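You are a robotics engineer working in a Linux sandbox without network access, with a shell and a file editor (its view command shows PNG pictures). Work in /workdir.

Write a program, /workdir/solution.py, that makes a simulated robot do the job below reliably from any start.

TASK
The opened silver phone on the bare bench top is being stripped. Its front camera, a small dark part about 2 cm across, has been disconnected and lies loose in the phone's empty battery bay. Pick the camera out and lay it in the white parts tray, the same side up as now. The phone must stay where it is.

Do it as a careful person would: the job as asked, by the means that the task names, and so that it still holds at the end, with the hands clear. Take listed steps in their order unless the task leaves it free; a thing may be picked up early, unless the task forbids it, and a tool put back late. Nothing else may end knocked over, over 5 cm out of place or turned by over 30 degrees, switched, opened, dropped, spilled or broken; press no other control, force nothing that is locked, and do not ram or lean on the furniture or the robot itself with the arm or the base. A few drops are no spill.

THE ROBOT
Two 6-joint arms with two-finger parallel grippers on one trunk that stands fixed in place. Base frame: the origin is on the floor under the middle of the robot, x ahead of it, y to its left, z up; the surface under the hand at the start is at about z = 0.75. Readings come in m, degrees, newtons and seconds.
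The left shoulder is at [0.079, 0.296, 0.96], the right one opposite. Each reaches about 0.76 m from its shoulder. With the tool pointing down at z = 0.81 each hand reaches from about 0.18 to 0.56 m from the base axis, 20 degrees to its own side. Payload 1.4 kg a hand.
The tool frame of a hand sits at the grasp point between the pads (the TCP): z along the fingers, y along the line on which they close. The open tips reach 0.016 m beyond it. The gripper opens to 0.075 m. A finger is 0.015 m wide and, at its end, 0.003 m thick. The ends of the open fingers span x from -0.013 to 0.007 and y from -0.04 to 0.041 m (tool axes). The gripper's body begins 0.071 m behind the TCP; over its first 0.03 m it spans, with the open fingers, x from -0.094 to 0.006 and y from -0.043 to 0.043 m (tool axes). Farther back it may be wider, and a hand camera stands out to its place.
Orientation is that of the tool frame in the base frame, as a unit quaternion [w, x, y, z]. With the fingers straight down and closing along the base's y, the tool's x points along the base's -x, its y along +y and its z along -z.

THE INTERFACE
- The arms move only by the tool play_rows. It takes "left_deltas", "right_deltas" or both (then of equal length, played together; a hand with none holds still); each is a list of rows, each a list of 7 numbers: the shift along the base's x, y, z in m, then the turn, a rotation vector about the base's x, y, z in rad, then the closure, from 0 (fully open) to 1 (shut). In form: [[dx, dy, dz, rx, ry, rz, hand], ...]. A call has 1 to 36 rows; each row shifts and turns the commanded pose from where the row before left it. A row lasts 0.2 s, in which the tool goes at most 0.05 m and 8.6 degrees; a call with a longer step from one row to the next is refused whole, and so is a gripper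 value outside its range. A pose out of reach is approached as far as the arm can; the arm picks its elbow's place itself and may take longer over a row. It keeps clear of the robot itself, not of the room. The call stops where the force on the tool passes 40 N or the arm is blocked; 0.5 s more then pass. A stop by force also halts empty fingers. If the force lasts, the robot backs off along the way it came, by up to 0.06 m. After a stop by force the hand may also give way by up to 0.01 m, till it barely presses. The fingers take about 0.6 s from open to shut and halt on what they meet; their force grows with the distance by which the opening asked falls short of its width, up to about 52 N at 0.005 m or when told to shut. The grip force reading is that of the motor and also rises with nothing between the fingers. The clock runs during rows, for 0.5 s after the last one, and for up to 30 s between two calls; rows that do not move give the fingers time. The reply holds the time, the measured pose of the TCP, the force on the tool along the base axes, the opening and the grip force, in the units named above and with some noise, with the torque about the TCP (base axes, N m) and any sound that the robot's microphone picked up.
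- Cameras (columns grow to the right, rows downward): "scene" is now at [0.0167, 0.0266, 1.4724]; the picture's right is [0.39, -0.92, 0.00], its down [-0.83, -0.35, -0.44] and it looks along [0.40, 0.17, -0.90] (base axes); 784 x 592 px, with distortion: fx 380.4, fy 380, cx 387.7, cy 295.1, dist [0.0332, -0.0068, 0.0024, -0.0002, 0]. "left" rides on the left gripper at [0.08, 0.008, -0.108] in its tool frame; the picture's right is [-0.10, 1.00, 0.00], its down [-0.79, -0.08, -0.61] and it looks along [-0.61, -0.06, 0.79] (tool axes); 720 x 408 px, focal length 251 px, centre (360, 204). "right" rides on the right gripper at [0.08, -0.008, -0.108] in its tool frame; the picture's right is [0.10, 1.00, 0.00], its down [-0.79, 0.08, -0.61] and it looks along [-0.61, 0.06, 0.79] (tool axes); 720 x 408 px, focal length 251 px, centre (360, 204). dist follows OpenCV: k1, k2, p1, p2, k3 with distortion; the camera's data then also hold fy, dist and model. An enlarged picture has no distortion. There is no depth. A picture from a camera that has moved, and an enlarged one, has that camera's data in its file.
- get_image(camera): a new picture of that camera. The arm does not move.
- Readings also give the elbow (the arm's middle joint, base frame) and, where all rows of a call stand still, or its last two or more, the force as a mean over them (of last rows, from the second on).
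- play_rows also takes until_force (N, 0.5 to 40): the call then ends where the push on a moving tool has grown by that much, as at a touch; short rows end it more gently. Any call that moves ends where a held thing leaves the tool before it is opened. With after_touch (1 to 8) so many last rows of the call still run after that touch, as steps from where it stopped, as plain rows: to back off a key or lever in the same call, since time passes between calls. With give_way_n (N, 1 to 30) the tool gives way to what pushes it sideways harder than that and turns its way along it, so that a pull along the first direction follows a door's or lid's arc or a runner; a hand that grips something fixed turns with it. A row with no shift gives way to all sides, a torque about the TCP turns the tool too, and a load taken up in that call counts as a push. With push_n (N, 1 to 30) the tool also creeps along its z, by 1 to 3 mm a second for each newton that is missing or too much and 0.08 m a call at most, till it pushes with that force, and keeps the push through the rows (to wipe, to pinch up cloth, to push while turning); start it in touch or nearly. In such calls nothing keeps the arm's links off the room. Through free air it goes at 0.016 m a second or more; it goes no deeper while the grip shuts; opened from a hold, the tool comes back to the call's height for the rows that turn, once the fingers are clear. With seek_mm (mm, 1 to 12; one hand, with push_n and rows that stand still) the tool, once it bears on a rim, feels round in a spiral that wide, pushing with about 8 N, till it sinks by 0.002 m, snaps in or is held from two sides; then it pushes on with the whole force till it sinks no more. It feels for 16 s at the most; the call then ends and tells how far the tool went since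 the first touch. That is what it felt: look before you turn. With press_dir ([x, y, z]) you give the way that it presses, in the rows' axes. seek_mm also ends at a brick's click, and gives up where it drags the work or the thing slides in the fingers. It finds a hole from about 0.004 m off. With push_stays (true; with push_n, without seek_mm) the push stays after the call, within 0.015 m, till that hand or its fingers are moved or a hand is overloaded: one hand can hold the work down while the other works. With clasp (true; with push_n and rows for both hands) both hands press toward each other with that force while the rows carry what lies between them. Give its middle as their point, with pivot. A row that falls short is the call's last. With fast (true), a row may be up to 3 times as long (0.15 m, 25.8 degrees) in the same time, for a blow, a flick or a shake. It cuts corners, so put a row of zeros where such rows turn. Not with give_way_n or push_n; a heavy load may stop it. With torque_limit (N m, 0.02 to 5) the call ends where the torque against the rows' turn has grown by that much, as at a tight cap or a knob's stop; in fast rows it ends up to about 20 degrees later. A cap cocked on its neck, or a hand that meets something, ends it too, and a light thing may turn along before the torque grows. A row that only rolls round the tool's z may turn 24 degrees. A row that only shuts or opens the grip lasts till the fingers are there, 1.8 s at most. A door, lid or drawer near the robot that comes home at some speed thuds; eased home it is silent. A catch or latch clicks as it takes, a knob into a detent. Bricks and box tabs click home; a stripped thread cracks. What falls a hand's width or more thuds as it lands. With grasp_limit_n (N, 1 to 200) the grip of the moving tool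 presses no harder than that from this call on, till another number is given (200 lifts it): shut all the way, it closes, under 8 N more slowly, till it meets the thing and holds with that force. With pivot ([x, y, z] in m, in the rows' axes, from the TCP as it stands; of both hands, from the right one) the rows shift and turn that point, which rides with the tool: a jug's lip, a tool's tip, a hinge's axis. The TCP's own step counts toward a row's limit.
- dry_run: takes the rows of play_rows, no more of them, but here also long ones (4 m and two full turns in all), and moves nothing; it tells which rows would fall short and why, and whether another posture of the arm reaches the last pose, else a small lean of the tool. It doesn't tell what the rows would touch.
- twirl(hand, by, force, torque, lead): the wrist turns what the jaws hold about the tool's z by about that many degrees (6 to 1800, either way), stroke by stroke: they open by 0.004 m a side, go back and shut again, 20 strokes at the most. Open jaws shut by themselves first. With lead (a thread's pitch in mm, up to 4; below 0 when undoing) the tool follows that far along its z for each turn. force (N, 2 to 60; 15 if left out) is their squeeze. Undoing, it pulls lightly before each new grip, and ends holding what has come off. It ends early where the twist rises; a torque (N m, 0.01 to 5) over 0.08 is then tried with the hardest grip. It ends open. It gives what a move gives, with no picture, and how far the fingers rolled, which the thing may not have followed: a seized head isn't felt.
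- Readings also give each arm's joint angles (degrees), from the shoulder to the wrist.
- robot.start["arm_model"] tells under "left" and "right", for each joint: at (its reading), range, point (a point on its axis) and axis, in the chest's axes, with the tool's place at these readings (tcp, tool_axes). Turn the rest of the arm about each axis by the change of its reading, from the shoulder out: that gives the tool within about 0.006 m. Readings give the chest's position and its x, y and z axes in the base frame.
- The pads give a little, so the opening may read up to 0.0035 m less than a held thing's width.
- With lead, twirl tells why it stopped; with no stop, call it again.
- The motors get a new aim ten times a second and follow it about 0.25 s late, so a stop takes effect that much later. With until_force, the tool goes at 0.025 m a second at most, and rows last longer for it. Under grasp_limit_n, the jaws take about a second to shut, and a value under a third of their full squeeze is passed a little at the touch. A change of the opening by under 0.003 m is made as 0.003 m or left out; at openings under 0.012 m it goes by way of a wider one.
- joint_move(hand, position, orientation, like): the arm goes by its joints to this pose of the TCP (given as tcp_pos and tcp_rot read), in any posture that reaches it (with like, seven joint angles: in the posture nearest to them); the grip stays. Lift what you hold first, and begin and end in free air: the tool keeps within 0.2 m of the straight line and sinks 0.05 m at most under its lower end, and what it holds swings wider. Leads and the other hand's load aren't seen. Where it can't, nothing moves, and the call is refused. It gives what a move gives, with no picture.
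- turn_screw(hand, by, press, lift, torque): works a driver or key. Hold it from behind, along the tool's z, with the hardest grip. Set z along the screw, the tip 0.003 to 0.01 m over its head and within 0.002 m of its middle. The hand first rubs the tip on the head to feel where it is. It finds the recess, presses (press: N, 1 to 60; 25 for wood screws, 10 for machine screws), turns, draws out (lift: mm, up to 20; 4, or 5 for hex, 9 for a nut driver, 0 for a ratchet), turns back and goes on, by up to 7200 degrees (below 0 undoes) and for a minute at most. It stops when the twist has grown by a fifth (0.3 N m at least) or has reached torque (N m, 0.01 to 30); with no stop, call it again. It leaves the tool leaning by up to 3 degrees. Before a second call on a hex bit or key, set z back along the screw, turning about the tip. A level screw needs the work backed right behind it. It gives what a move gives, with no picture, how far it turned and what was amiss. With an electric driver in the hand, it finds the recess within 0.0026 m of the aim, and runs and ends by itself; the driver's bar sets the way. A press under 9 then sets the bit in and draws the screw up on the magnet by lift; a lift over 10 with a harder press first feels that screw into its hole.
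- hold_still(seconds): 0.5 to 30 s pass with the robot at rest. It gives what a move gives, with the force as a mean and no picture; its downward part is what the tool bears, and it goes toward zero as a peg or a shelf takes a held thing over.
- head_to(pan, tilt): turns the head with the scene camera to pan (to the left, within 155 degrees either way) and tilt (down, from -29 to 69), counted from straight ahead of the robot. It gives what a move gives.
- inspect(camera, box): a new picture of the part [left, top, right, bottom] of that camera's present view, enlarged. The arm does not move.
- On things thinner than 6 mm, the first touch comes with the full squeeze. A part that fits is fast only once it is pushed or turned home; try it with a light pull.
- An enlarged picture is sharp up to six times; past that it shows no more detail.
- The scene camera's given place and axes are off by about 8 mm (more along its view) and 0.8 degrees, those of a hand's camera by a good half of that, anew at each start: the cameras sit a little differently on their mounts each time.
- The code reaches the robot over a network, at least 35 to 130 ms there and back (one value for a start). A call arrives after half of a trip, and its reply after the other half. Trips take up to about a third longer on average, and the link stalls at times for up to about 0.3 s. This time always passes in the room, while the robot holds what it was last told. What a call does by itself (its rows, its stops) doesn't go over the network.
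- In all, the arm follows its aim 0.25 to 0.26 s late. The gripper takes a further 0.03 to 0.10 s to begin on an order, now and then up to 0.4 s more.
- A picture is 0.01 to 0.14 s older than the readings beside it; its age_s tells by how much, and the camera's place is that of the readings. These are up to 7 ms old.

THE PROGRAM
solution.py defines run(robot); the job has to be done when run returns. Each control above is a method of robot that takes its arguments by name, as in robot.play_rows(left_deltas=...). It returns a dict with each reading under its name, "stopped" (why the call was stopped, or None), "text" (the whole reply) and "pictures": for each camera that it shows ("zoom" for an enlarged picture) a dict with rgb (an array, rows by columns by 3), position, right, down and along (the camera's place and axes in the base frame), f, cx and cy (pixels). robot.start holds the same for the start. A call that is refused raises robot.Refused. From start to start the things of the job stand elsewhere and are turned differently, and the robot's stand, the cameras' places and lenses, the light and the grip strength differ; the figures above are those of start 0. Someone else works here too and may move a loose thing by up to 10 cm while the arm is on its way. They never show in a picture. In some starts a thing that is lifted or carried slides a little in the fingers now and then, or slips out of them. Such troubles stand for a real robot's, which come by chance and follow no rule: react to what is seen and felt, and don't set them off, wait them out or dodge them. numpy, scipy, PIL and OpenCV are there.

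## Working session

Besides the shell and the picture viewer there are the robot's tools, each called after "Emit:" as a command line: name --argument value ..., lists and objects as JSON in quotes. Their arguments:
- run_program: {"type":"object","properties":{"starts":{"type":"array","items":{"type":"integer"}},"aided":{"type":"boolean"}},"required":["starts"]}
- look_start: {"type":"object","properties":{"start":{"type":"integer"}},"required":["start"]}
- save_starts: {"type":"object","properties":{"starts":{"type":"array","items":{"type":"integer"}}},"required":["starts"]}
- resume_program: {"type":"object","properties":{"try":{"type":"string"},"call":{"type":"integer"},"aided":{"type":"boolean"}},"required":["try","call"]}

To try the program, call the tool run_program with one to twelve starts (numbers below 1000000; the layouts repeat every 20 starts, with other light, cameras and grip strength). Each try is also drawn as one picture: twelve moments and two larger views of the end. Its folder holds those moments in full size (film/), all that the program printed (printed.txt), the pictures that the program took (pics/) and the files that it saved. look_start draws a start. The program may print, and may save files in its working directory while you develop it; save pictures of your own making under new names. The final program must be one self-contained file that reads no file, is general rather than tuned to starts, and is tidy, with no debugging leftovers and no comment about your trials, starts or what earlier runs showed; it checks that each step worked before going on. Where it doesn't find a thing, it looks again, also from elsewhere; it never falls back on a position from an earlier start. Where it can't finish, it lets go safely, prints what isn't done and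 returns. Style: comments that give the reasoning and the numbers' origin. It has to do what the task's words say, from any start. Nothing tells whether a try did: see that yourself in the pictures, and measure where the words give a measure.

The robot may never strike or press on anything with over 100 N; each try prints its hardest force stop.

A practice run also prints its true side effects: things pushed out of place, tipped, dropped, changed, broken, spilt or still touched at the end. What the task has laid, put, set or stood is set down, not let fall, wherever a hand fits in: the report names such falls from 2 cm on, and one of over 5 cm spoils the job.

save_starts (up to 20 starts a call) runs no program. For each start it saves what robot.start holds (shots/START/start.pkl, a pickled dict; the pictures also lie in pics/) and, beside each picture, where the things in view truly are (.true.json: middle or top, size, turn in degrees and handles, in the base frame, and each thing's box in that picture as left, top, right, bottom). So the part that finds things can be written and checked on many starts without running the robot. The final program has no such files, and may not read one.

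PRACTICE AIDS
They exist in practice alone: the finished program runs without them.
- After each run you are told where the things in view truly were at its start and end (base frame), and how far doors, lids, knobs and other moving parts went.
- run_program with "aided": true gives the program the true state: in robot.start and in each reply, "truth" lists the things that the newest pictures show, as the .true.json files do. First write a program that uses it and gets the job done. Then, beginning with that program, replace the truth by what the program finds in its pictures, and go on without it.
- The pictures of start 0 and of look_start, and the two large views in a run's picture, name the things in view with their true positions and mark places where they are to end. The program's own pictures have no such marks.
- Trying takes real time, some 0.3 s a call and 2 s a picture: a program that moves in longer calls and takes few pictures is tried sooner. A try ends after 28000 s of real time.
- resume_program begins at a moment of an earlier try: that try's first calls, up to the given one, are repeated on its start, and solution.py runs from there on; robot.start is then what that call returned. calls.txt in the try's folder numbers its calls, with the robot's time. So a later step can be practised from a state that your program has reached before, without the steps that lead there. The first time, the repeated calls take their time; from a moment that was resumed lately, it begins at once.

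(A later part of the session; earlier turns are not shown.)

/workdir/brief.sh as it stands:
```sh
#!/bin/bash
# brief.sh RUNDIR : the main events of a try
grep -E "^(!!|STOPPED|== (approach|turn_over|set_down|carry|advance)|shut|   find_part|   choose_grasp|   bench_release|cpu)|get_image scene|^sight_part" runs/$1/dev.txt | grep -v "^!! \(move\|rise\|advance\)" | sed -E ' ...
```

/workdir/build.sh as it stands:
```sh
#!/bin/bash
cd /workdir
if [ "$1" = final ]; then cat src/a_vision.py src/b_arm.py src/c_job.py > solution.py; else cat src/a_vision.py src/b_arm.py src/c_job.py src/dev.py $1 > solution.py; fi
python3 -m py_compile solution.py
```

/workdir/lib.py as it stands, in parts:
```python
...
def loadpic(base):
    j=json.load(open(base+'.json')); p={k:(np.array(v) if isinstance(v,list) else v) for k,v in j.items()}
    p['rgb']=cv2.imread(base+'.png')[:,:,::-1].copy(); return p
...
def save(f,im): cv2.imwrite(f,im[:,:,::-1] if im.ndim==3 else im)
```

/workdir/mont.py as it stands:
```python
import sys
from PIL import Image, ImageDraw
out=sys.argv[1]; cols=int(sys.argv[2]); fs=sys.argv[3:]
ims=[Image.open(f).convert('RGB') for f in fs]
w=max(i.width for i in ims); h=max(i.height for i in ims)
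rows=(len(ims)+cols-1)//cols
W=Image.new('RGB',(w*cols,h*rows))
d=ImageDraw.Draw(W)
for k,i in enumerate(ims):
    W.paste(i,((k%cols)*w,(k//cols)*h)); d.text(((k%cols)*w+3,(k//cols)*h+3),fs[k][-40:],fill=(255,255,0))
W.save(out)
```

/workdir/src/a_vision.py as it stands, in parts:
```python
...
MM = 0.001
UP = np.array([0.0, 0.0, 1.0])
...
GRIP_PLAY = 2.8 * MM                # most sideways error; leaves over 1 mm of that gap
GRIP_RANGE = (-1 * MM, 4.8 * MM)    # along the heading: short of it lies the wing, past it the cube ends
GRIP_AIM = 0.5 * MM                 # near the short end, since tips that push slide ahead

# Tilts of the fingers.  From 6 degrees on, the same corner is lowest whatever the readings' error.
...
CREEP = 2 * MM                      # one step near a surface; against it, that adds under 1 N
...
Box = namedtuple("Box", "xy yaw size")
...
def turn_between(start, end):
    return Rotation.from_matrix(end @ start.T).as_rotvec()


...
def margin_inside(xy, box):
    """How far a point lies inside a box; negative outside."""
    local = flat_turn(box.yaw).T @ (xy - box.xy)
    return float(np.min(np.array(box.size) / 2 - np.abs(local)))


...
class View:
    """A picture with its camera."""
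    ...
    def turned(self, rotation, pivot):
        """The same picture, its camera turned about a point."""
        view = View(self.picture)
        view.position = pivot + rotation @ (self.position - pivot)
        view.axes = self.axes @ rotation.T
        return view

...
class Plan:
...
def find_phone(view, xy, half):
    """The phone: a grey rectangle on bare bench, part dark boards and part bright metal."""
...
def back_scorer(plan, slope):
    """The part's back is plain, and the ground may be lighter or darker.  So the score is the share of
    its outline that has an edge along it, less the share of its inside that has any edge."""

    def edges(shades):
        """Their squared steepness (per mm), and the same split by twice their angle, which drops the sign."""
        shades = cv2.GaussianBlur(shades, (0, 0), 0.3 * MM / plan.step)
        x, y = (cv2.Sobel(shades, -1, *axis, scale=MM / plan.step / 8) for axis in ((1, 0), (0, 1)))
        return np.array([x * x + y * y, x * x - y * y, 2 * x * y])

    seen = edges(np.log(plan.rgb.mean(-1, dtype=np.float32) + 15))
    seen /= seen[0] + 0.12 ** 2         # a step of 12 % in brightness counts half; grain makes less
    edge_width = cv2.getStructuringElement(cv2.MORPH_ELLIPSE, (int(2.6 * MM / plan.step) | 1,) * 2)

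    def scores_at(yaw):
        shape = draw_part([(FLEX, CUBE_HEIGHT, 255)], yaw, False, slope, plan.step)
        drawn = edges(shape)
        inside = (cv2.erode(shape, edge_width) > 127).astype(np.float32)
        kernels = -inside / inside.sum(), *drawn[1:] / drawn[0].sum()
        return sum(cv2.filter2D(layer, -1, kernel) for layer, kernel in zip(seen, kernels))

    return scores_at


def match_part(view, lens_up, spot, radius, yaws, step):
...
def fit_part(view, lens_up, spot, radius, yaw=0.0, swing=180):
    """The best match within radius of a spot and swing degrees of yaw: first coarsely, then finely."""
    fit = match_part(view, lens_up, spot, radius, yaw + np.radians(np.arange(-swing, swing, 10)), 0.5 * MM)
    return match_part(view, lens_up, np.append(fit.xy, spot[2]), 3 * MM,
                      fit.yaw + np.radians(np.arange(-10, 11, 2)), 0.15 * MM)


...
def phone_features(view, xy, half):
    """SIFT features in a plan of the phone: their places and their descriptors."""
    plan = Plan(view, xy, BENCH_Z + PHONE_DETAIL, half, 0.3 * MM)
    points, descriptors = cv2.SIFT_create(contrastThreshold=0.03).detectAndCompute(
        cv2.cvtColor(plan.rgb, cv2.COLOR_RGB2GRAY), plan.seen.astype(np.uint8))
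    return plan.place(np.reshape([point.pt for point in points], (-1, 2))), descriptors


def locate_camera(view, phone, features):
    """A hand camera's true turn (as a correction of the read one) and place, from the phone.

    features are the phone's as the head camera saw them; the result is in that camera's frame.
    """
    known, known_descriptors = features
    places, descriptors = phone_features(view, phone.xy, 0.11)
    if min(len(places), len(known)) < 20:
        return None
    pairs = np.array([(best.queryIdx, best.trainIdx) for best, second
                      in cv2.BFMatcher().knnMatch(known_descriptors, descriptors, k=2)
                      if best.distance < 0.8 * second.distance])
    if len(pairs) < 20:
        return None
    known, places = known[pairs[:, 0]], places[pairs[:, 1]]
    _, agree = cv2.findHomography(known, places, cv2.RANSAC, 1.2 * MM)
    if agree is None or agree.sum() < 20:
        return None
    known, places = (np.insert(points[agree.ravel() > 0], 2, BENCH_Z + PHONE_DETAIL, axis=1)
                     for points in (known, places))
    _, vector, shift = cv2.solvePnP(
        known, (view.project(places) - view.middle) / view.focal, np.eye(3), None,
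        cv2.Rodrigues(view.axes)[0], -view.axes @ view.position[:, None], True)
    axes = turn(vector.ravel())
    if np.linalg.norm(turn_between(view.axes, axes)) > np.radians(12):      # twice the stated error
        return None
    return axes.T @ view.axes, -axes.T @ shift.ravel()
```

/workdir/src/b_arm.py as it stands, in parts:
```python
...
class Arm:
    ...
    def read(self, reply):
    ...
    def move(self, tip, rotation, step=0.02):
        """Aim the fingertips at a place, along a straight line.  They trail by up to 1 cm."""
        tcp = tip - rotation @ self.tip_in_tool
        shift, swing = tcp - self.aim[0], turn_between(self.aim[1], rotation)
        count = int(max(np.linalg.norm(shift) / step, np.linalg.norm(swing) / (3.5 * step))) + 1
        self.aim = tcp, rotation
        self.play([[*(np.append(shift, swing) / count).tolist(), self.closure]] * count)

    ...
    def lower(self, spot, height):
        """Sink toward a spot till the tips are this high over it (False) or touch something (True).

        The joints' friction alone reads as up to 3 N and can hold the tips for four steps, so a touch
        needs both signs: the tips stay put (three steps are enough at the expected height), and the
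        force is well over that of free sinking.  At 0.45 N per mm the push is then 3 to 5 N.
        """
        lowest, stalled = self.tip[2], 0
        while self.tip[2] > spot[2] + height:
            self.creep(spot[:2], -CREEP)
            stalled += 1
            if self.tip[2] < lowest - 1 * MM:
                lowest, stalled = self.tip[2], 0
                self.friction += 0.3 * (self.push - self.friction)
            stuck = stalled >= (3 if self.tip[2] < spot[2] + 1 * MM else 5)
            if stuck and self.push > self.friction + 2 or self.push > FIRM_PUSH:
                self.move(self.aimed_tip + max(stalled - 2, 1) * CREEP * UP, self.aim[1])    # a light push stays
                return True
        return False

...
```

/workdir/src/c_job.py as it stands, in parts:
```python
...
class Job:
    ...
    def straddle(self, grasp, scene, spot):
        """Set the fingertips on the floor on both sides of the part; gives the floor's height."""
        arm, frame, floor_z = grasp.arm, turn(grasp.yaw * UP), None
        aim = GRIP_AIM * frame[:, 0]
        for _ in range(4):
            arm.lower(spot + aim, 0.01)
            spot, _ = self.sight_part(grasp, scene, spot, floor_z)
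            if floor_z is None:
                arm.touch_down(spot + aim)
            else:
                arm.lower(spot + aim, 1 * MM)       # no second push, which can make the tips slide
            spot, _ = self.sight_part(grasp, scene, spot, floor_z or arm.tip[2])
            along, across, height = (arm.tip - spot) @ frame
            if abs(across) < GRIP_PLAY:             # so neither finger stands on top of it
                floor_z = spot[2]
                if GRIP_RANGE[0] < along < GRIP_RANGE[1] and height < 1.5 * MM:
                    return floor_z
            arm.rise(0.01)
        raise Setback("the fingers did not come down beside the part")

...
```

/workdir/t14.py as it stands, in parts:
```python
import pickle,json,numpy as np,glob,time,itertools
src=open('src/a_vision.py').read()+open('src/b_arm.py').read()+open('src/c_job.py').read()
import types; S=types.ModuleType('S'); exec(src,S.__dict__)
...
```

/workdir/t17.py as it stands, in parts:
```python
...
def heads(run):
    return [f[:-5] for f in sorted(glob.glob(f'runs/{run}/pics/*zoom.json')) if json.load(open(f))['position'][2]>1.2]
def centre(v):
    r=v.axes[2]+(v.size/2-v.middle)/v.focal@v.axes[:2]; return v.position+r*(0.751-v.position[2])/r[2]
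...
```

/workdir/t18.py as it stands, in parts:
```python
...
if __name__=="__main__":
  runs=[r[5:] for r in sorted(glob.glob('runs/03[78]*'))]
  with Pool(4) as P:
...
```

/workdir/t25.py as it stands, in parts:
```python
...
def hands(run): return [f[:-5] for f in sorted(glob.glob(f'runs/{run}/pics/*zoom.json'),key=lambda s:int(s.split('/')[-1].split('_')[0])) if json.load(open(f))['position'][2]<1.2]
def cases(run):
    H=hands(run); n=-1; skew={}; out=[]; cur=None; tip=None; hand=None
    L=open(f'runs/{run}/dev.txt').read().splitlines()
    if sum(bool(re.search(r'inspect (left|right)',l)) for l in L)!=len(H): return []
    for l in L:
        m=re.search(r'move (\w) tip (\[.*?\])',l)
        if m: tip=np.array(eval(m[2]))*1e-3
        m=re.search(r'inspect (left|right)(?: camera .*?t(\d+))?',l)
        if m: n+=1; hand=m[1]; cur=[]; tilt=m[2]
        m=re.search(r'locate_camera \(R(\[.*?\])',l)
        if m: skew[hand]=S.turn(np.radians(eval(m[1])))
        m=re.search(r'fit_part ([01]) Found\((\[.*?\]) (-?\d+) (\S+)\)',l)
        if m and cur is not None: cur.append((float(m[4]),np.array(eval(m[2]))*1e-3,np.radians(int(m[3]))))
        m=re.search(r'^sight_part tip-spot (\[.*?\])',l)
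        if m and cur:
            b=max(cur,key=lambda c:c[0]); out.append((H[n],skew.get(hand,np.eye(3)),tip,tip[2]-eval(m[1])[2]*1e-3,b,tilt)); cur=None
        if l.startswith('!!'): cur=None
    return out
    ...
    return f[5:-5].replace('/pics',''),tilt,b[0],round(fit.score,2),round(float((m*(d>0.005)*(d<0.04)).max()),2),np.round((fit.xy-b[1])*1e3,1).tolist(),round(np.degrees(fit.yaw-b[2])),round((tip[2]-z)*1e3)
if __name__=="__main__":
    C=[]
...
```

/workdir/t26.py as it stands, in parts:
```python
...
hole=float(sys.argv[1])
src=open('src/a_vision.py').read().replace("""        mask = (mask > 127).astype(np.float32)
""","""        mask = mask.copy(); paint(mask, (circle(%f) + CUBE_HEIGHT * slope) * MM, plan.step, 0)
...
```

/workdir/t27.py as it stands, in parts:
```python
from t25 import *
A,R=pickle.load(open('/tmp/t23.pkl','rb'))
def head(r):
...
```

```bash
cd /workdir && python3 - <<'E'
p='src/b_arm.py'; s=open(p).read()
s=s.replace("self.move(self.aimed_tip + max(stalled - 2, 1) * CREEP * UP, self.aim[1])    # a light push stays","self.move(self.aimed_tip + max(stalled, 3) * CREEP * UP, self.aim[1])")
s=s.replace("""        force is well over that of free sinking.  At 0.45 N per mm the push is then 3 to 5 N.
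""","""        force is well over that of free sinking.  At 0.45 N per mm the push is then 3 to 5 N.  The idle
        steps are taken back: the tips stay down, but no longer slide ahead when the fingers move.
""")
open(p,'w').write(s)
p='src/a_vision.py'; s=open(p).read()
s=s.replace("GRIP_RANGE = (-1 * MM, 4.8 * MM)    # along the heading: short of it lies the wing, past it the cube ends","GRIP_RANGE = (-1.5 * MM, 4 * MM)    # along the heading: short of it lies the boss, past it the cube ends")
s=s.replace("GRIP_AIM = 0.5 * MM                 # near the short end, since tips that push slide ahead\n","")
open(p,'w').write(s)
p='src/c_job.py'; s=open(p).read()
s=s.replace("        aim = GRIP_AIM * frame[:, 0]\n","").replace("spot + aim","spot")
open(p,'w').write(s)
E
./brief.sh 048_start22 | sed -n '8,60p'
```

```text
  #47  camera [462.0, 37.0, 752.0] 91 t180 
  #49  camera [462.0, 37.0, 752.0] 91 t180 
   find_part Part([459.2, 47.8] 2 2)
   choose_grasp Grasp(left -133 6 g135)
   choose_grasp room 6.2 floor 0 edge
== approach (Grasp(left -135 6 g135), [471.6, 34.6, 759.5])
sight_part tip-spot [-4.3, -0.6, 0.0] yaw -133 
!! sight_part Setback('the part is not where it was')
!! straddle Setback('the part is not where it was')
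!! pick Setback('the part is not where it was')
  #116  camera [462.0, 37.0, 752.0] 90 t180 
   find_part Part([459.7, 47.8] 2 2)
   choose_grasp Grasp(left -73 6 g75)
   choose_grasp room 14.4 floor 0 edge
== approach (Grasp(left -73 6 g75), [466.8, 33.8, 751.9])
sight_part tip-spot [2.7, -0.7, 0.0] yaw -73 
shut tip [468.0, 34.5, 753.0] open 18.4 grip 14.0
== set_down None
== advance None
  #194  camera [384.0, 209.0, 752.0] 68 t180 
   find_part Part([382.0, 219.9] -22 2)
   choose_grasp Grasp(left 68 6 g-90)
   choose_grasp room 74.4 floor 0 edge
== approach (Grasp(left 66 6 g-90), [373.8, 203.6, 753.1])
sight_part tip-spot [-1.0, 2.2, 0.0] yaw 68 
shut tip [379.2, 202.1, 750.0] open 16.3 grip 9.4
== set_down None
shut tip [393.6, 208.1, 747.7] open 0.0 grip 44.3
!! turn_over Setback('the fingers did not close on the part')
  #266  camera [405.0, 194.0, 752.0] 2 t180 
   find_part Part([398.0, 204.5] -88 2)
   choose_grasp Grasp(left 2 6 g-90)
   choose_grasp room 54.9 floor 0 edge
== approach (Grasp(left -2 6 g-90), [408.3, 199.2, 741.3])
!! sight_part Setback('the part is not where it was')
!! straddle Setback('the part is not where it was')
!! pick Setback('the part is not where it was')
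  #295  camera [405.0, 194.0, 752.0] 1 t180 
   find_part Part([398.0, 204.3] -88 2)
   choose_grasp Grasp(left 2 6 g-90)
   choose_grasp room 54.7 floor 0 edge
== approach (Grasp(left 0 6 g-90), [404.5, 197.1, 744.8])
!! sight_part Setback('the part is not where it was')
!! straddle Setback('the part is not where it was')
!! pick Setback('the part is not where it was')
  #325  camera [404.0, 192.0, 752.0] 5 t180 
   find_part Part([397.5, 202.8] -84 2)
   choose_grasp Grasp(left -39 6 g-45)
   choose_grasp room 47.4 floor 0 edge
!! sight_part Setback('the part is not where it was')
!! approach Setback('the part is not where it was')
!! pick Setback('the part is not where it was')
  #343  camera [404.0, 192.0, 752.0] 5 t180 
```

```bash
cd /workdir && awk '/#194 get_image/{f=1} f' runs/048_start22/dev.txt | awk '/#295 get_image/{exit} {print}' | grep -v "^   move\|find_phone\|find_tray\|find_bay" | sed -E 's/ +phone .*//' | cut -c1-135; python3 - <<'E'
from t25 import hands
import subprocess
H=hands('048_start22'); n=[int(h.split('/')[-1][:3]) for h in H]; print(n)
E
```

```text
  #194 get_image scene camera [384.0, 209.0, 752.0] 68 t180
  #195 inspect scene camera [384.0, 209.0, 752.0] 68 t180
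  #196 inspect scene camera [384.0, 209.0, 752.0] 68 t180
   fit_part 0 Found([382.7, 216.0] -106 0.42)
   fit_part 2 Found([382.0, 219.9] -22 0.68)
   find_part Part([382.0, 219.9] -22 2)
   turning_place Release([390.4, 206.9, 753.1] 37 6)
   turning_place None
   choose_grasp Grasp(left 68 6 g-90)
   choose_grasp room 74.4 floor 0 edge
open_to tip [258.3, 305.7, 931.5] open 26.5 grip 0.1
  #199 inspect left camera [384.0, 209.0, 752.0] 68 t180
   locate_camera None
   fit_part 2 Found([377.9, 206.6] -24 0.65)
sight_part tip-spot [-1.9, -13.4, 47.1] yaw 66 offset [12.4, -17.1, 3.1]
  #201 inspect left camera [384.0, 209.0, 752.0] 68 t180
   locate_camera None
   fit_part 2 Found([378.4, 205.6] -24 0.69)
sight_part tip-spot [-3.3, -1.7, 29.9] yaw 66 offset [12.4, -17.1, 3.1]
== approach (Grasp(left 66 6 g-90), [373.8, 203.6, 753.1])
  #213 inspect left camera [384.0, 209.0, 752.0] 68 t180
   locate_camera None
   fit_part 2 Found([379.9, 205.2] -24 0.56)
sight_part tip-spot [0.5, 2.2, 8.1] yaw 66 offset [12.4, -17.1, 3.1]
touch_down tip [374.8, 203.5, 750.7] open 26.5 grip 0.4
  #223 inspect left camera [384.0, 209.0, 752.0] 68 t180
   fit_part 2 Found([381.8, 205.7] -22 0.42)
sight_part tip-spot [-1.0, 2.2, 0.0] yaw 68 offset [12.4, -17.1, 3.1]
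== straddle 0.7507
shut tip [379.2, 202.1, 750.0] open 16.3 grip 9.4
rise tip [379.3, 202.5, 784.7] open 16.3 grip 10.0
== pick Grasp(left 66 6 g-90)
touch_down tip [392.0, 206.8, 748.2] open 16.3 grip 9.0
open_to tip [392.4, 205.9, 748.4] open 24.1 grip 0.0
== leave_part None
== set_down None
shut tip [393.6, 208.1, 747.7] open 0.0 grip 44.3
open_to tip [391.9, 200.6, 748.2] open 23.8 grip 0.1
!! turn_over Setback('the fingers did not close on the part')
!! advance Setback('the fingers did not close on the part')
rise tip [390.8, 199.7, 783.1] open 24.1 grip 0.1
== clear_hands None
  #266 get_image scene camera [405.0, 194.0, 752.0] 2 t180
  #267 inspect scene camera [405.0, 194.0, 752.0] 2 t180
  #268 inspect scene camera [405.0, 194.0, 752.0] 2 t180
   fit_part 0 Found([406.6, 211.8] -8 0.48)
   fit_part 2 Found([398.0, 204.5] -88 0.69)
   find_part Part([398.0, 204.5] -88 2)
   turning_place Release([390.4, 206.9, 750.7] 37 6)
   turning_place None
   choose_grasp Grasp(left 2 6 g-90)
   choose_grasp room 54.9 floor 0 edge
open_to tip [253.0, 302.5, 933.7] open 24.1 grip 0.0
  #271 inspect left camera [405.0, 194.0, 752.0] 2 t180
   locate_camera (R[-0.6, 0.7, 2.2], [298.3, 201.3, 917.2])
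   fit_part 2 Found([409.3, 195.4] -92 0.38)
sight_part tip-spot [-6.5, -13.7, 55.7] yaw -2 offset [9.9, -14.5, -8.7]
  #273 inspect left camera [405.0, 194.0, 752.0] 2 t180
   locate_camera None
   fit_part 2 Found([411.7, 195.6] -94 0.33)
sight_part tip-spot [-8.4, -7.9, 27.3] yaw -4 offset [9.9, -14.5, -8.7]
== approach (Grasp(left -2 6 g-90), [408.3, 199.2, 741.3])
  #284 inspect left camera [405.0, 194.0, 752.0] 2 t180
   locate_camera None
   fit_part 2 Found([413.8, 194.5] -88 0.14)
!! sight_part Setback('the part is not where it was')
!! straddle Setback('the part is not where it was')
!! pick Setback('the part is not where it was')
!! advance Setback('the part is not where it was')
rise tip [406.0, 196.6, 787.0] open 24.1 grip 0.0
== clear_hands None
[10, 13, 16, 26, 40, 65, 67, 77, 90, 108, 122, 142, 144, 158, 170, 227, 229, 242, 253, 304, 306, 318, 334, 336, 349, 365, 367, 384, 386, 399, 414, 416, 429, 440]
```

```bash
cd /workdir && d=runs/048_start22/pics; python3 mont.py pics/m.png 2 $d/090_zoom.png $d/108_zoom.png $d/253_zoom.png $d/304_zoom.png $d/318_zoom.png $d/384_zoom.png; awk '/#49 get_image/{f=1} f' runs/048_start22/dev.txt | awk '/#116 get_image/{exit} {print}' | grep "fit_part 2\|sight_part\|touch_down\|locate" | cut -c1-110
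```

```text
   fit_part 2 Found([459.2, 47.8] 2 0.76)
   locate_camera (R[-5.8, 5.2, 1.8], [536.5, 136.9, 894.1])
   fit_part 2 Found([462.9, 21.7] 0 0.34)
sight_part tip-spot [-12.2, -9.1, 43.9] yaw -135 offset [3.4, -25.4, 3.5]
   locate_camera (R[6.8, -7.2, 2.0], [490.4, 73.3, 906.9])
   fit_part 2 Found([472.4, 29.9] 2 0.59)
sight_part tip-spot [15.5, 0.8, 21.7] yaw -133 offset [10.5, -19.3, 9.5]
   locate_camera None
   fit_part 2 Found([474.0, 32.1] 2 0.38)
sight_part tip-spot [2.7, 0.5, 8.8] yaw -133 offset [10.5, -19.3, 9.5]
touch_down tip [472.5, 36.5, 753.2] open 28.6 grip 0.3
   fit_part 2 Found([470.6, 28.4] 2 0.38)
sight_part tip-spot [-4.3, -0.6, 0.0] yaw -133 offset [10.5, -19.3, 9.5]
   fit_part 2 Found([469.8, 27.0] 2 0.50)
sight_part tip-spot [-1.4, 2.1, 9.5] yaw -133 offset [10.5, -19.3, 9.5]
   fit_part 2 Found([469.1, 26.3] -4 0.25)
!! sight_part Setback('the part is not where it was')
```

View /workdir/pics/m.png

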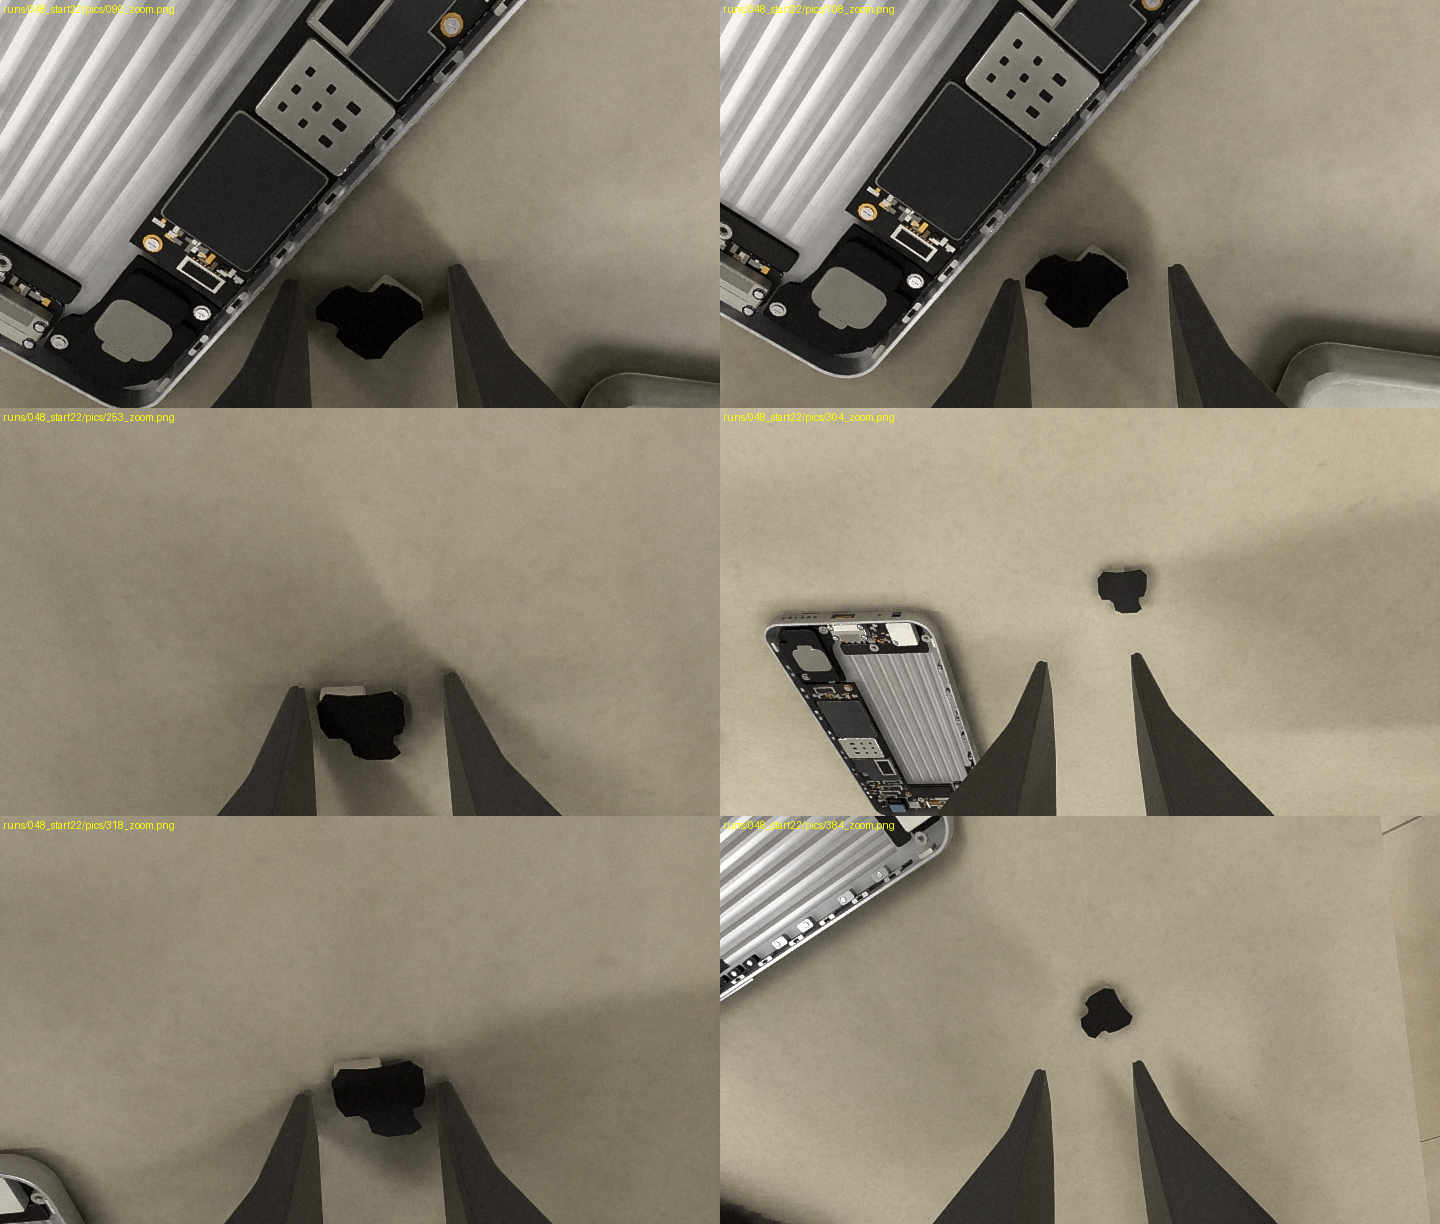

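```bash
cd /workdir && cat > t29.py <<'E'
import sys
import t25
from t25 import *
import inspect
exec(inspect.getsource(t25.cases).replace("([01])","(2)"))
base=open('src/a_vision.py').read()
A,R=pickle.load(open('/tmp/t23.pkl','rb'))
def setup(off,sig,g0,ew):
    src=base.replace("edges(np.log(plan.rgb.mean(-1, dtype=np.float32) + 15))","edges(np.log(plan.rgb.mean(-1, dtype=np.float32) + %g))"%off).replace("0.3 * MM / plan.step)\n        x, y","%g * MM / plan.step)\n        x, y"%sig).replace("0.12 ** 2","%g ** 2"%g0).replace("2.6 * MM / plan","%g * MM / plan"%ew)
    exec(src,S.__dict__)
def hand(a):
    par,c=a; setup(*par)
    f,skew,tip,z,b,tilt=c; v=S.View(loadpic(f)).turned(skew,tip)
    return S.match_part(v,False,np.append(b[1],z),3*MM,b[2]+np.radians([-8,-4,0,4,8]),0.2*MM).score
def head(a):
    par,f,xy,yaw=a; setup(*par); v=S.View(loadpic(f))
    if xy is None:
        ph=S.find_phone(v,centre(v)[:2],0.11); return S.fit_part(v,False,np.append(ph.xy,0.751),0.07).score if ph else 0
    return S.match_part(v,False,np.append(xy,0.751),3*MM,yaw+np.radians([-4,0,4]),0.2*MM).score
if __name__=="__main__":
    C=[]
    for run in sorted(glob.glob('runs/04[1-8]*')): C+=cases(run[5:])
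    C=[c for c in C if c[5] and int(c[5])>170]
    P=[]
    for run in sorted(glob.glob('runs/04[1-8]*')):
        run=run[5:]; H=sorted(heads(run),key=lambda s:int(s.split('/')[-1].split('_')[0])); n=-1; seen=set()
        for l in open(f'runs/{run}/dev.txt'):
            if 'inspect scene' in l: n+=1; t=re.search(r' t(\d+)',l)
            m=re.search(r'find_part Part\((\[.*?\]) (-?\d+) 2',l)
            if m and t and int(t[1])>150 and m[1][:4] not in seen: seen.add(m[1][:4]); P.append((H[n],np.array(eval(m[1]))*MM,np.radians(int(m[2]))))
    N=[(f,None,None) for (f,t),r in zip(A,R) if r[1][1][0][2]<0.66 and not (t and t[2]>90) and 'runs/03[78]'[:7] in f][:10]+[(heads(r[5:])[0],None,None) for r in sorted(glob.glob('runs/03[78]*'))[::3]]
    print(len(C),len(P),len(N))
    with Pool(2) as pool:
      for par in eval(sys.argv[1]):
        print(par,'hand',np.sort(pool.map(hand,[(par,c) for c in C]))[[0,1,2,4,8,16,len(C)//2]].round(2),'head',np.sort(pool.map(head,[(par,*p) for p in P]))[:5].round(2),'false',np.sort(pool.map(head,[(par,*p) for p in N]))[-4:].round(2))
E
time python3 t29.py "[(15,0.3,0.12,2.6),(40,0.3,0.12,2.6),(40,0.3,0.07,2.6),(15,0.45,0.1,3.4),(30,0.45,0.08,3.4),(30,0.6,0.06,4.2)]" 2>&1 | tail -8 | cut -c1-250
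```

```text
81 18 17
(15, 0.3, 0.12, 2.6) hand [0.34 0.34 0.35 0.39 0.44 0.51 0.63] head [0.69 0.7  0.7  0.71 0.72] false [0.27 0.27 0.28 0.29]
(40, 0.3, 0.12, 2.6) hand [0.38 0.38 0.39 0.42 0.47 0.57 0.68] head [0.69 0.76 0.77 0.77 0.78] false [0.28 0.28 0.28 0.3 ]
(40, 0.3, 0.07, 2.6) hand [0.33 0.33 0.38 0.4  0.47 0.51 0.65] head [0.69 0.7  0.7  0.72 0.72] false [0.27 0.27 0.27 0.29]
(15, 0.45, 0.1, 3.4) hand [0.37 0.42 0.46 0.48 0.52 0.64 0.72] head [0.68 0.78 0.79 0.79 0.81] false [0.28 0.28 0.28 0.29]
(30, 0.45, 0.08, 3.4) hand [0.39 0.42 0.46 0.49 0.52 0.65 0.74] head [0.69 0.8  0.81 0.81 0.82] false [0.28 0.29 0.29 0.29]
(30, 0.6, 0.06, 4.2) hand [0.44 0.46 0.46 0.49 0.63 0.68 0.77] head [0.64 0.84 0.85 0.85 0.86] false [0.3  0.31 0.31 0.33]
real	1m13.113s
user	2m14.490s
sys	0m2.647s
```

```bash
cd /workdir && python3 - <<'E'
p='src/a_vision.py'; s=open(p).read()
s=s.replace("edges(np.log(plan.rgb.mean(-1, dtype=np.float32) + 15))","edges(np.log(plan.rgb.mean(-1, dtype=np.float32) + 30))").replace("0.3 * MM / plan.step)\n        x, y","0.5 * MM / plan.step)\n        x, y")
s=s.replace("seen /= seen[0] + 0.12 ** 2         # a step of 12 % in brightness counts half; grain makes less","seen /= seen[0] + 0.075 ** 2        # a step of 10 % in brightness counts half; grain makes less").replace("2.6 * MM / plan","3.6 * MM / plan")
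open(p,'w').write(s)
E
cat > t30.py <<'E'
from t25 import *
src=open('src/a_vision.py').read().replace("    _, vector, shift = cv2.solvePnP(","    INFO[:]=[len(known),*np.sqrt(np.linalg.eigvalsh(np.cov(known[:,:2].T)))*1e3]\n    _, vector, shift = cv2.solvePnP(")
S.INFO=[]; exec(src,S.__dict__)
def job(run):
    H=hands(run); G=sorted(heads(run),key=lambda s:int(s.split('/')[-1].split('_')[0])); n=g=-1; out=[]; first=False; feat=None
    for l in open(f'runs/{run}/dev.txt'):
        if 'get_image scene' in l: first=True
        if 'inspect scene' in l:
            g+=1
            if first: close=G[g]; first=False; feat=None
        m=re.search(r'find_phone Box\((\[.*?\]) (-?\d+)',l)
        if m: phone=S.Box(np.array(eval(m[1]))*MM,np.radians(int(m[2])),S.PHONE_SIZE)
        m=re.search(r'find_part Part\((\[.*?\])',l)
        if m: margin=S.margin_inside(np.array(eval(m[1]))*MM,phone)*1e3
        if re.search(r'inspect (left|right)',l): n+=1
        if 'locate_camera (R' in l:
            if feat is None: feat=S.phone_features(S.View(loadpic(close)),phone.xy,0.08)
            v=S.View(loadpic(H[n])); r=S.locate_camera(v,phone,feat)
            if r: out.append([*S.INFO,margin,*np.degrees(S.turn_between(np.eye(3),r[0]))[:2],(v.position-r[1])[2]*1e3,len(out)<3])
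    out=np.array(out)
    if len(out): out[:,4:7]-=np.median(out[:3,4:7],0)
    return out
if __name__=="__main__":
    runs=[r[5:] for r in sorted(glob.glob('runs/036*')+glob.glob('runs/04[1478]*')+glob.glob('runs/037*'))]
    O=np.vstack([o for o in Pool(2).map(job,runs) if len(o)]); np.save('/tmp/t30.npy',O)
    for lo,hi in ((0,6),(6,8),(8,10),(10,12),(12,14),(14,16),(16,30)):
        k=(O[:,1]>=lo)&(O[:,1]<hi)
        if k.any(): print('minor',lo,hi,'n',k.sum(),'first picks',int(O[k,7].sum()),'tilt dev med/max',np.percentile(np.hypot(O[k,4],O[k,5]),[50,90,100]).round(1),'z dev',np.percentile(np.abs(O[k,6]),[50,90,100]).round(1))
    for lo,hi in ((-300,-40),(-40,-10),(-10,0),(0,12),(12,50)):
        k=(O[:,3]>=lo)&(O[:,3]<hi)
        if k.any(): print('margin',lo,hi,'n',k.sum(),'tilt dev',np.percentile(np.hypot(O[k,4],O[k,5]),[50,90,100]).round(1),'z dev',np.percentile(np.abs(O[k,6]),[50,90,100]).round(1))
E
time python3 t30.py 2>&1 | tail -14 | cut -c1-200
```

```text
minor 0 6 n 19 first picks 0 tilt dev med/max [ 2.6  7.1 11.5] z dev [ 5.9 10.7 20.4]
minor 6 8 n 17 first picks 0 tilt dev med/max [ 2.1  6.5 10. ] z dev [ 3.6 10.8 15.6]
minor 8 10 n 21 first picks 0 tilt dev med/max [ 2.2  6.8 10.5] z dev [ 4.7 10.6 19.1]
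minor 10 12 n 17 first picks 0 tilt dev med/max [1.4 4.5 7.8] z dev [ 4.2 13.  18.2]
minor 12 14 n 13 first picks 1 tilt dev med/max [1.8 2.7 3.6] z dev [3.8 8.5 8.8]
minor 14 16 n 22 first picks 8 tilt dev med/max [0.9 1.9 3. ] z dev [2.3 6.6 7.7]
minor 16 30 n 120 first picks 75 tilt dev med/max [0.5 2.5 6.5] z dev [ 0.5  7.7 13.3]
margin -300 -40 n 43 tilt dev [ 1.8  6.3 11.5] z dev [ 4.3 11.  20.4]
margin -40 -10 n 41 tilt dev [ 1.7  6.7 10.5] z dev [ 4.7 10.6 19.1]
margin 0 12 n 16 tilt dev [0.9 2.3 3.8] z dev [1.6 4.4 7.6]
margin 12 50 n 129 tilt dev [0.6 2.5 6.5] z dev [ 0.5  8.1 13.3]
real	0m21.937s
user	0m34.974s
sys	0m5.214s
```

```bash
cd /workdir && python3 - <<'E'
p='src/a_vision.py'; s=open(p).read()
s=s.replace("""                     for points in (known, places))
""","""                     for points in (known, places))
    if np.linalg.eigvalsh(np.cov(known[:, :2].T))[0] < 0.012 ** 2:      # a narrow strip leaves the tilt open
        return None
""")
open(p,'w').write(s)
E
./build.sh; grep -n "#26[0-9] get_image\|#49 get" runs/048_start22/dev.txt | cut -c1-40; sed -n '46,49p;264,266p' runs/048_start22/calls.txt
```

```text
76:  #49 get_image scene camera [462.0, 
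391:  #266 get_image scene camera [405.0
46 52.6 s play_rows
47 52.7 s get_image
48 53.9 s head_to
49 54.0 s get_image
264 286.0 s play_rows
265 287.1 s head_to
266 287.3 s get_image
```

Emit:
resume_program --try "048_start22" --call 47 --aided true

```text
start 22: the program ran to its end; ended at 405 s after 337 calls; force stops 0; side effects: none; picture: runs/053_start22/film.png
truly, at the start (base frame, m): front camera middle [0.476, 0.099, 0.753], turned -90.0 degrees; white parts tray top [0.451, -0.092, 0.753], turned 121.0 degrees; opened phone middle [0.48, 0.09, 0.753], turned -90.0 degrees; speaker module middle [0.43, 0.07, 0.753], turned -90.0 degrees; logic board middle [0.489, 0.082, 0.753], turned -90.0 degrees; parts tray middle [0.451, -0.092, 0.757], turned 121.0 degrees; rear camera middle [0.541, 0.07, 0.753], turned -90.0 degrees
truly, at the end (base frame, m): front camera middle [0.445, -0.083, 0.756], turned -133.0 degrees; white parts tray top [0.453, -0.094, 0.753], turned 121.0 degrees; opened phone middle [0.48, 0.09, 0.753], turned -90.0 degrees; speaker module middle [0.43, 0.07, 0.753], turned -90.0 degrees; parts tray middle [0.453, -0.094, 0.757], turned 121.0 degrees; logic board middle [0.49, 0.082, 0.753], turned -90.0 degrees; table fan middle [0.601, 0.524, 0.935], turned -90.0 degrees; fan rotor middle [0.597, 0.46, 1.156], turned to -0.2 degrees (shut 0.0, open 360.0); tilting fan head middle [0.597, 0.489, 1.157], turned to -0.0 degrees (shut 0.0, open 30.0)
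truly, parts that move: fan rotor turns from 0 (shut) to 360 (open) degrees: -0.2 at the start, -0.2 to -0.2 on the way, -0.2 at the end; tilting fan head turns from 0 (shut) to 30 (open) degrees: -0 at the start, -0 to -0 on the way, -0 at the end; tweezer arm turns from 0 (shut) to 3 (open) degrees: 3.2 at the start, 3.2 to 3.2 on the way, 3.2 at the end; brass-capped screwdriver swivel turns from 0 (shut) to 360 (open) degrees: -0.2 at the start, -0.2 to -0.2 on the way, -0.2 at the end; fan dial turns from 0 (shut) to 120 (open) degrees: 0 at the start, 0 to 0 on the way, 0 at the end
Looking again: the fingers did not close on the part
The front camera lies in the parts tray, lens up.
```

```bash
cd /workdir && ./brief.sh 053_start22 | grep -v "^== \(set_down\|advance\|approach\)\|room" | cut -c1-100
```

```text
  #2  camera [462.0, 37.0, 752.0] 91 t180 
   find_part Part([459.2, 48.0] 2 2)
   choose_grasp Grasp(left -133 6 g135)
sight_part tip-spot [2.1, 1.0, 0.0] yaw -135 
shut tip [468.0, 31.6, 753.4] open 23.1 grip 14.0
  #78  camera [383.0, 222.0, 752.0] -81 t180 
   find_part Part([375.4, 238.0] -170 2)
   choose_grasp Grasp(left -80 6 g-90)
sight_part tip-spot [0.0, -0.2, 0.0] yaw -82 
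shut tip [384.4, 226.9, 751.7] open 16.3 grip 14.4
shut tip [380.8, 220.7, 749.6] open 0.0 grip 44.5
!! turn_over Setback('the fingers did not close on the part')
  #143  camera [392.0, 204.0, 752.0] -1 t180 
   find_part Part([385.2, 214.9] -90 2)
   choose_grasp Grasp(left 0 6 g-90)
sight_part tip-spot [0.7, 0.5, 0.0] yaw -2 
shut tip [386.6, 207.7, 751.4] open 16.3 grip 8.5
shut tip [381.7, 219.4, 749.2] open 16.3 grip 15.7
shut tip [343.3, 189.6, 789.2] open 16.7 grip 6.3
== turn_over None
  #258  camera [393.0, 218.0, 752.0] -143 t0 
   find_part Part([392.8, 231.5] -52 0)
   choose_grasp Grasp(left -52 6 g0)
sight_part tip-spot [0.4, -0.6, 0.0] yaw -56 
shut tip [403.6, 215.8, 754.8] open 9.5 grip 12.9
  #297  camera [442.0, -81.0, 791.0] -133 t20 
== carry Release([451.9, -81.5, 756.0] -44 18)
  #335  camera [445.0, -83.0, 756.0] -133 t0 
   find_part Part([444.6, -70.1] -42 0)
cpu 21
```

```bash
cd /workdir && rm -rf src_053 && cp -r src src_053 && ./build.sh src/exp7.py
```

```text
(no output)
```

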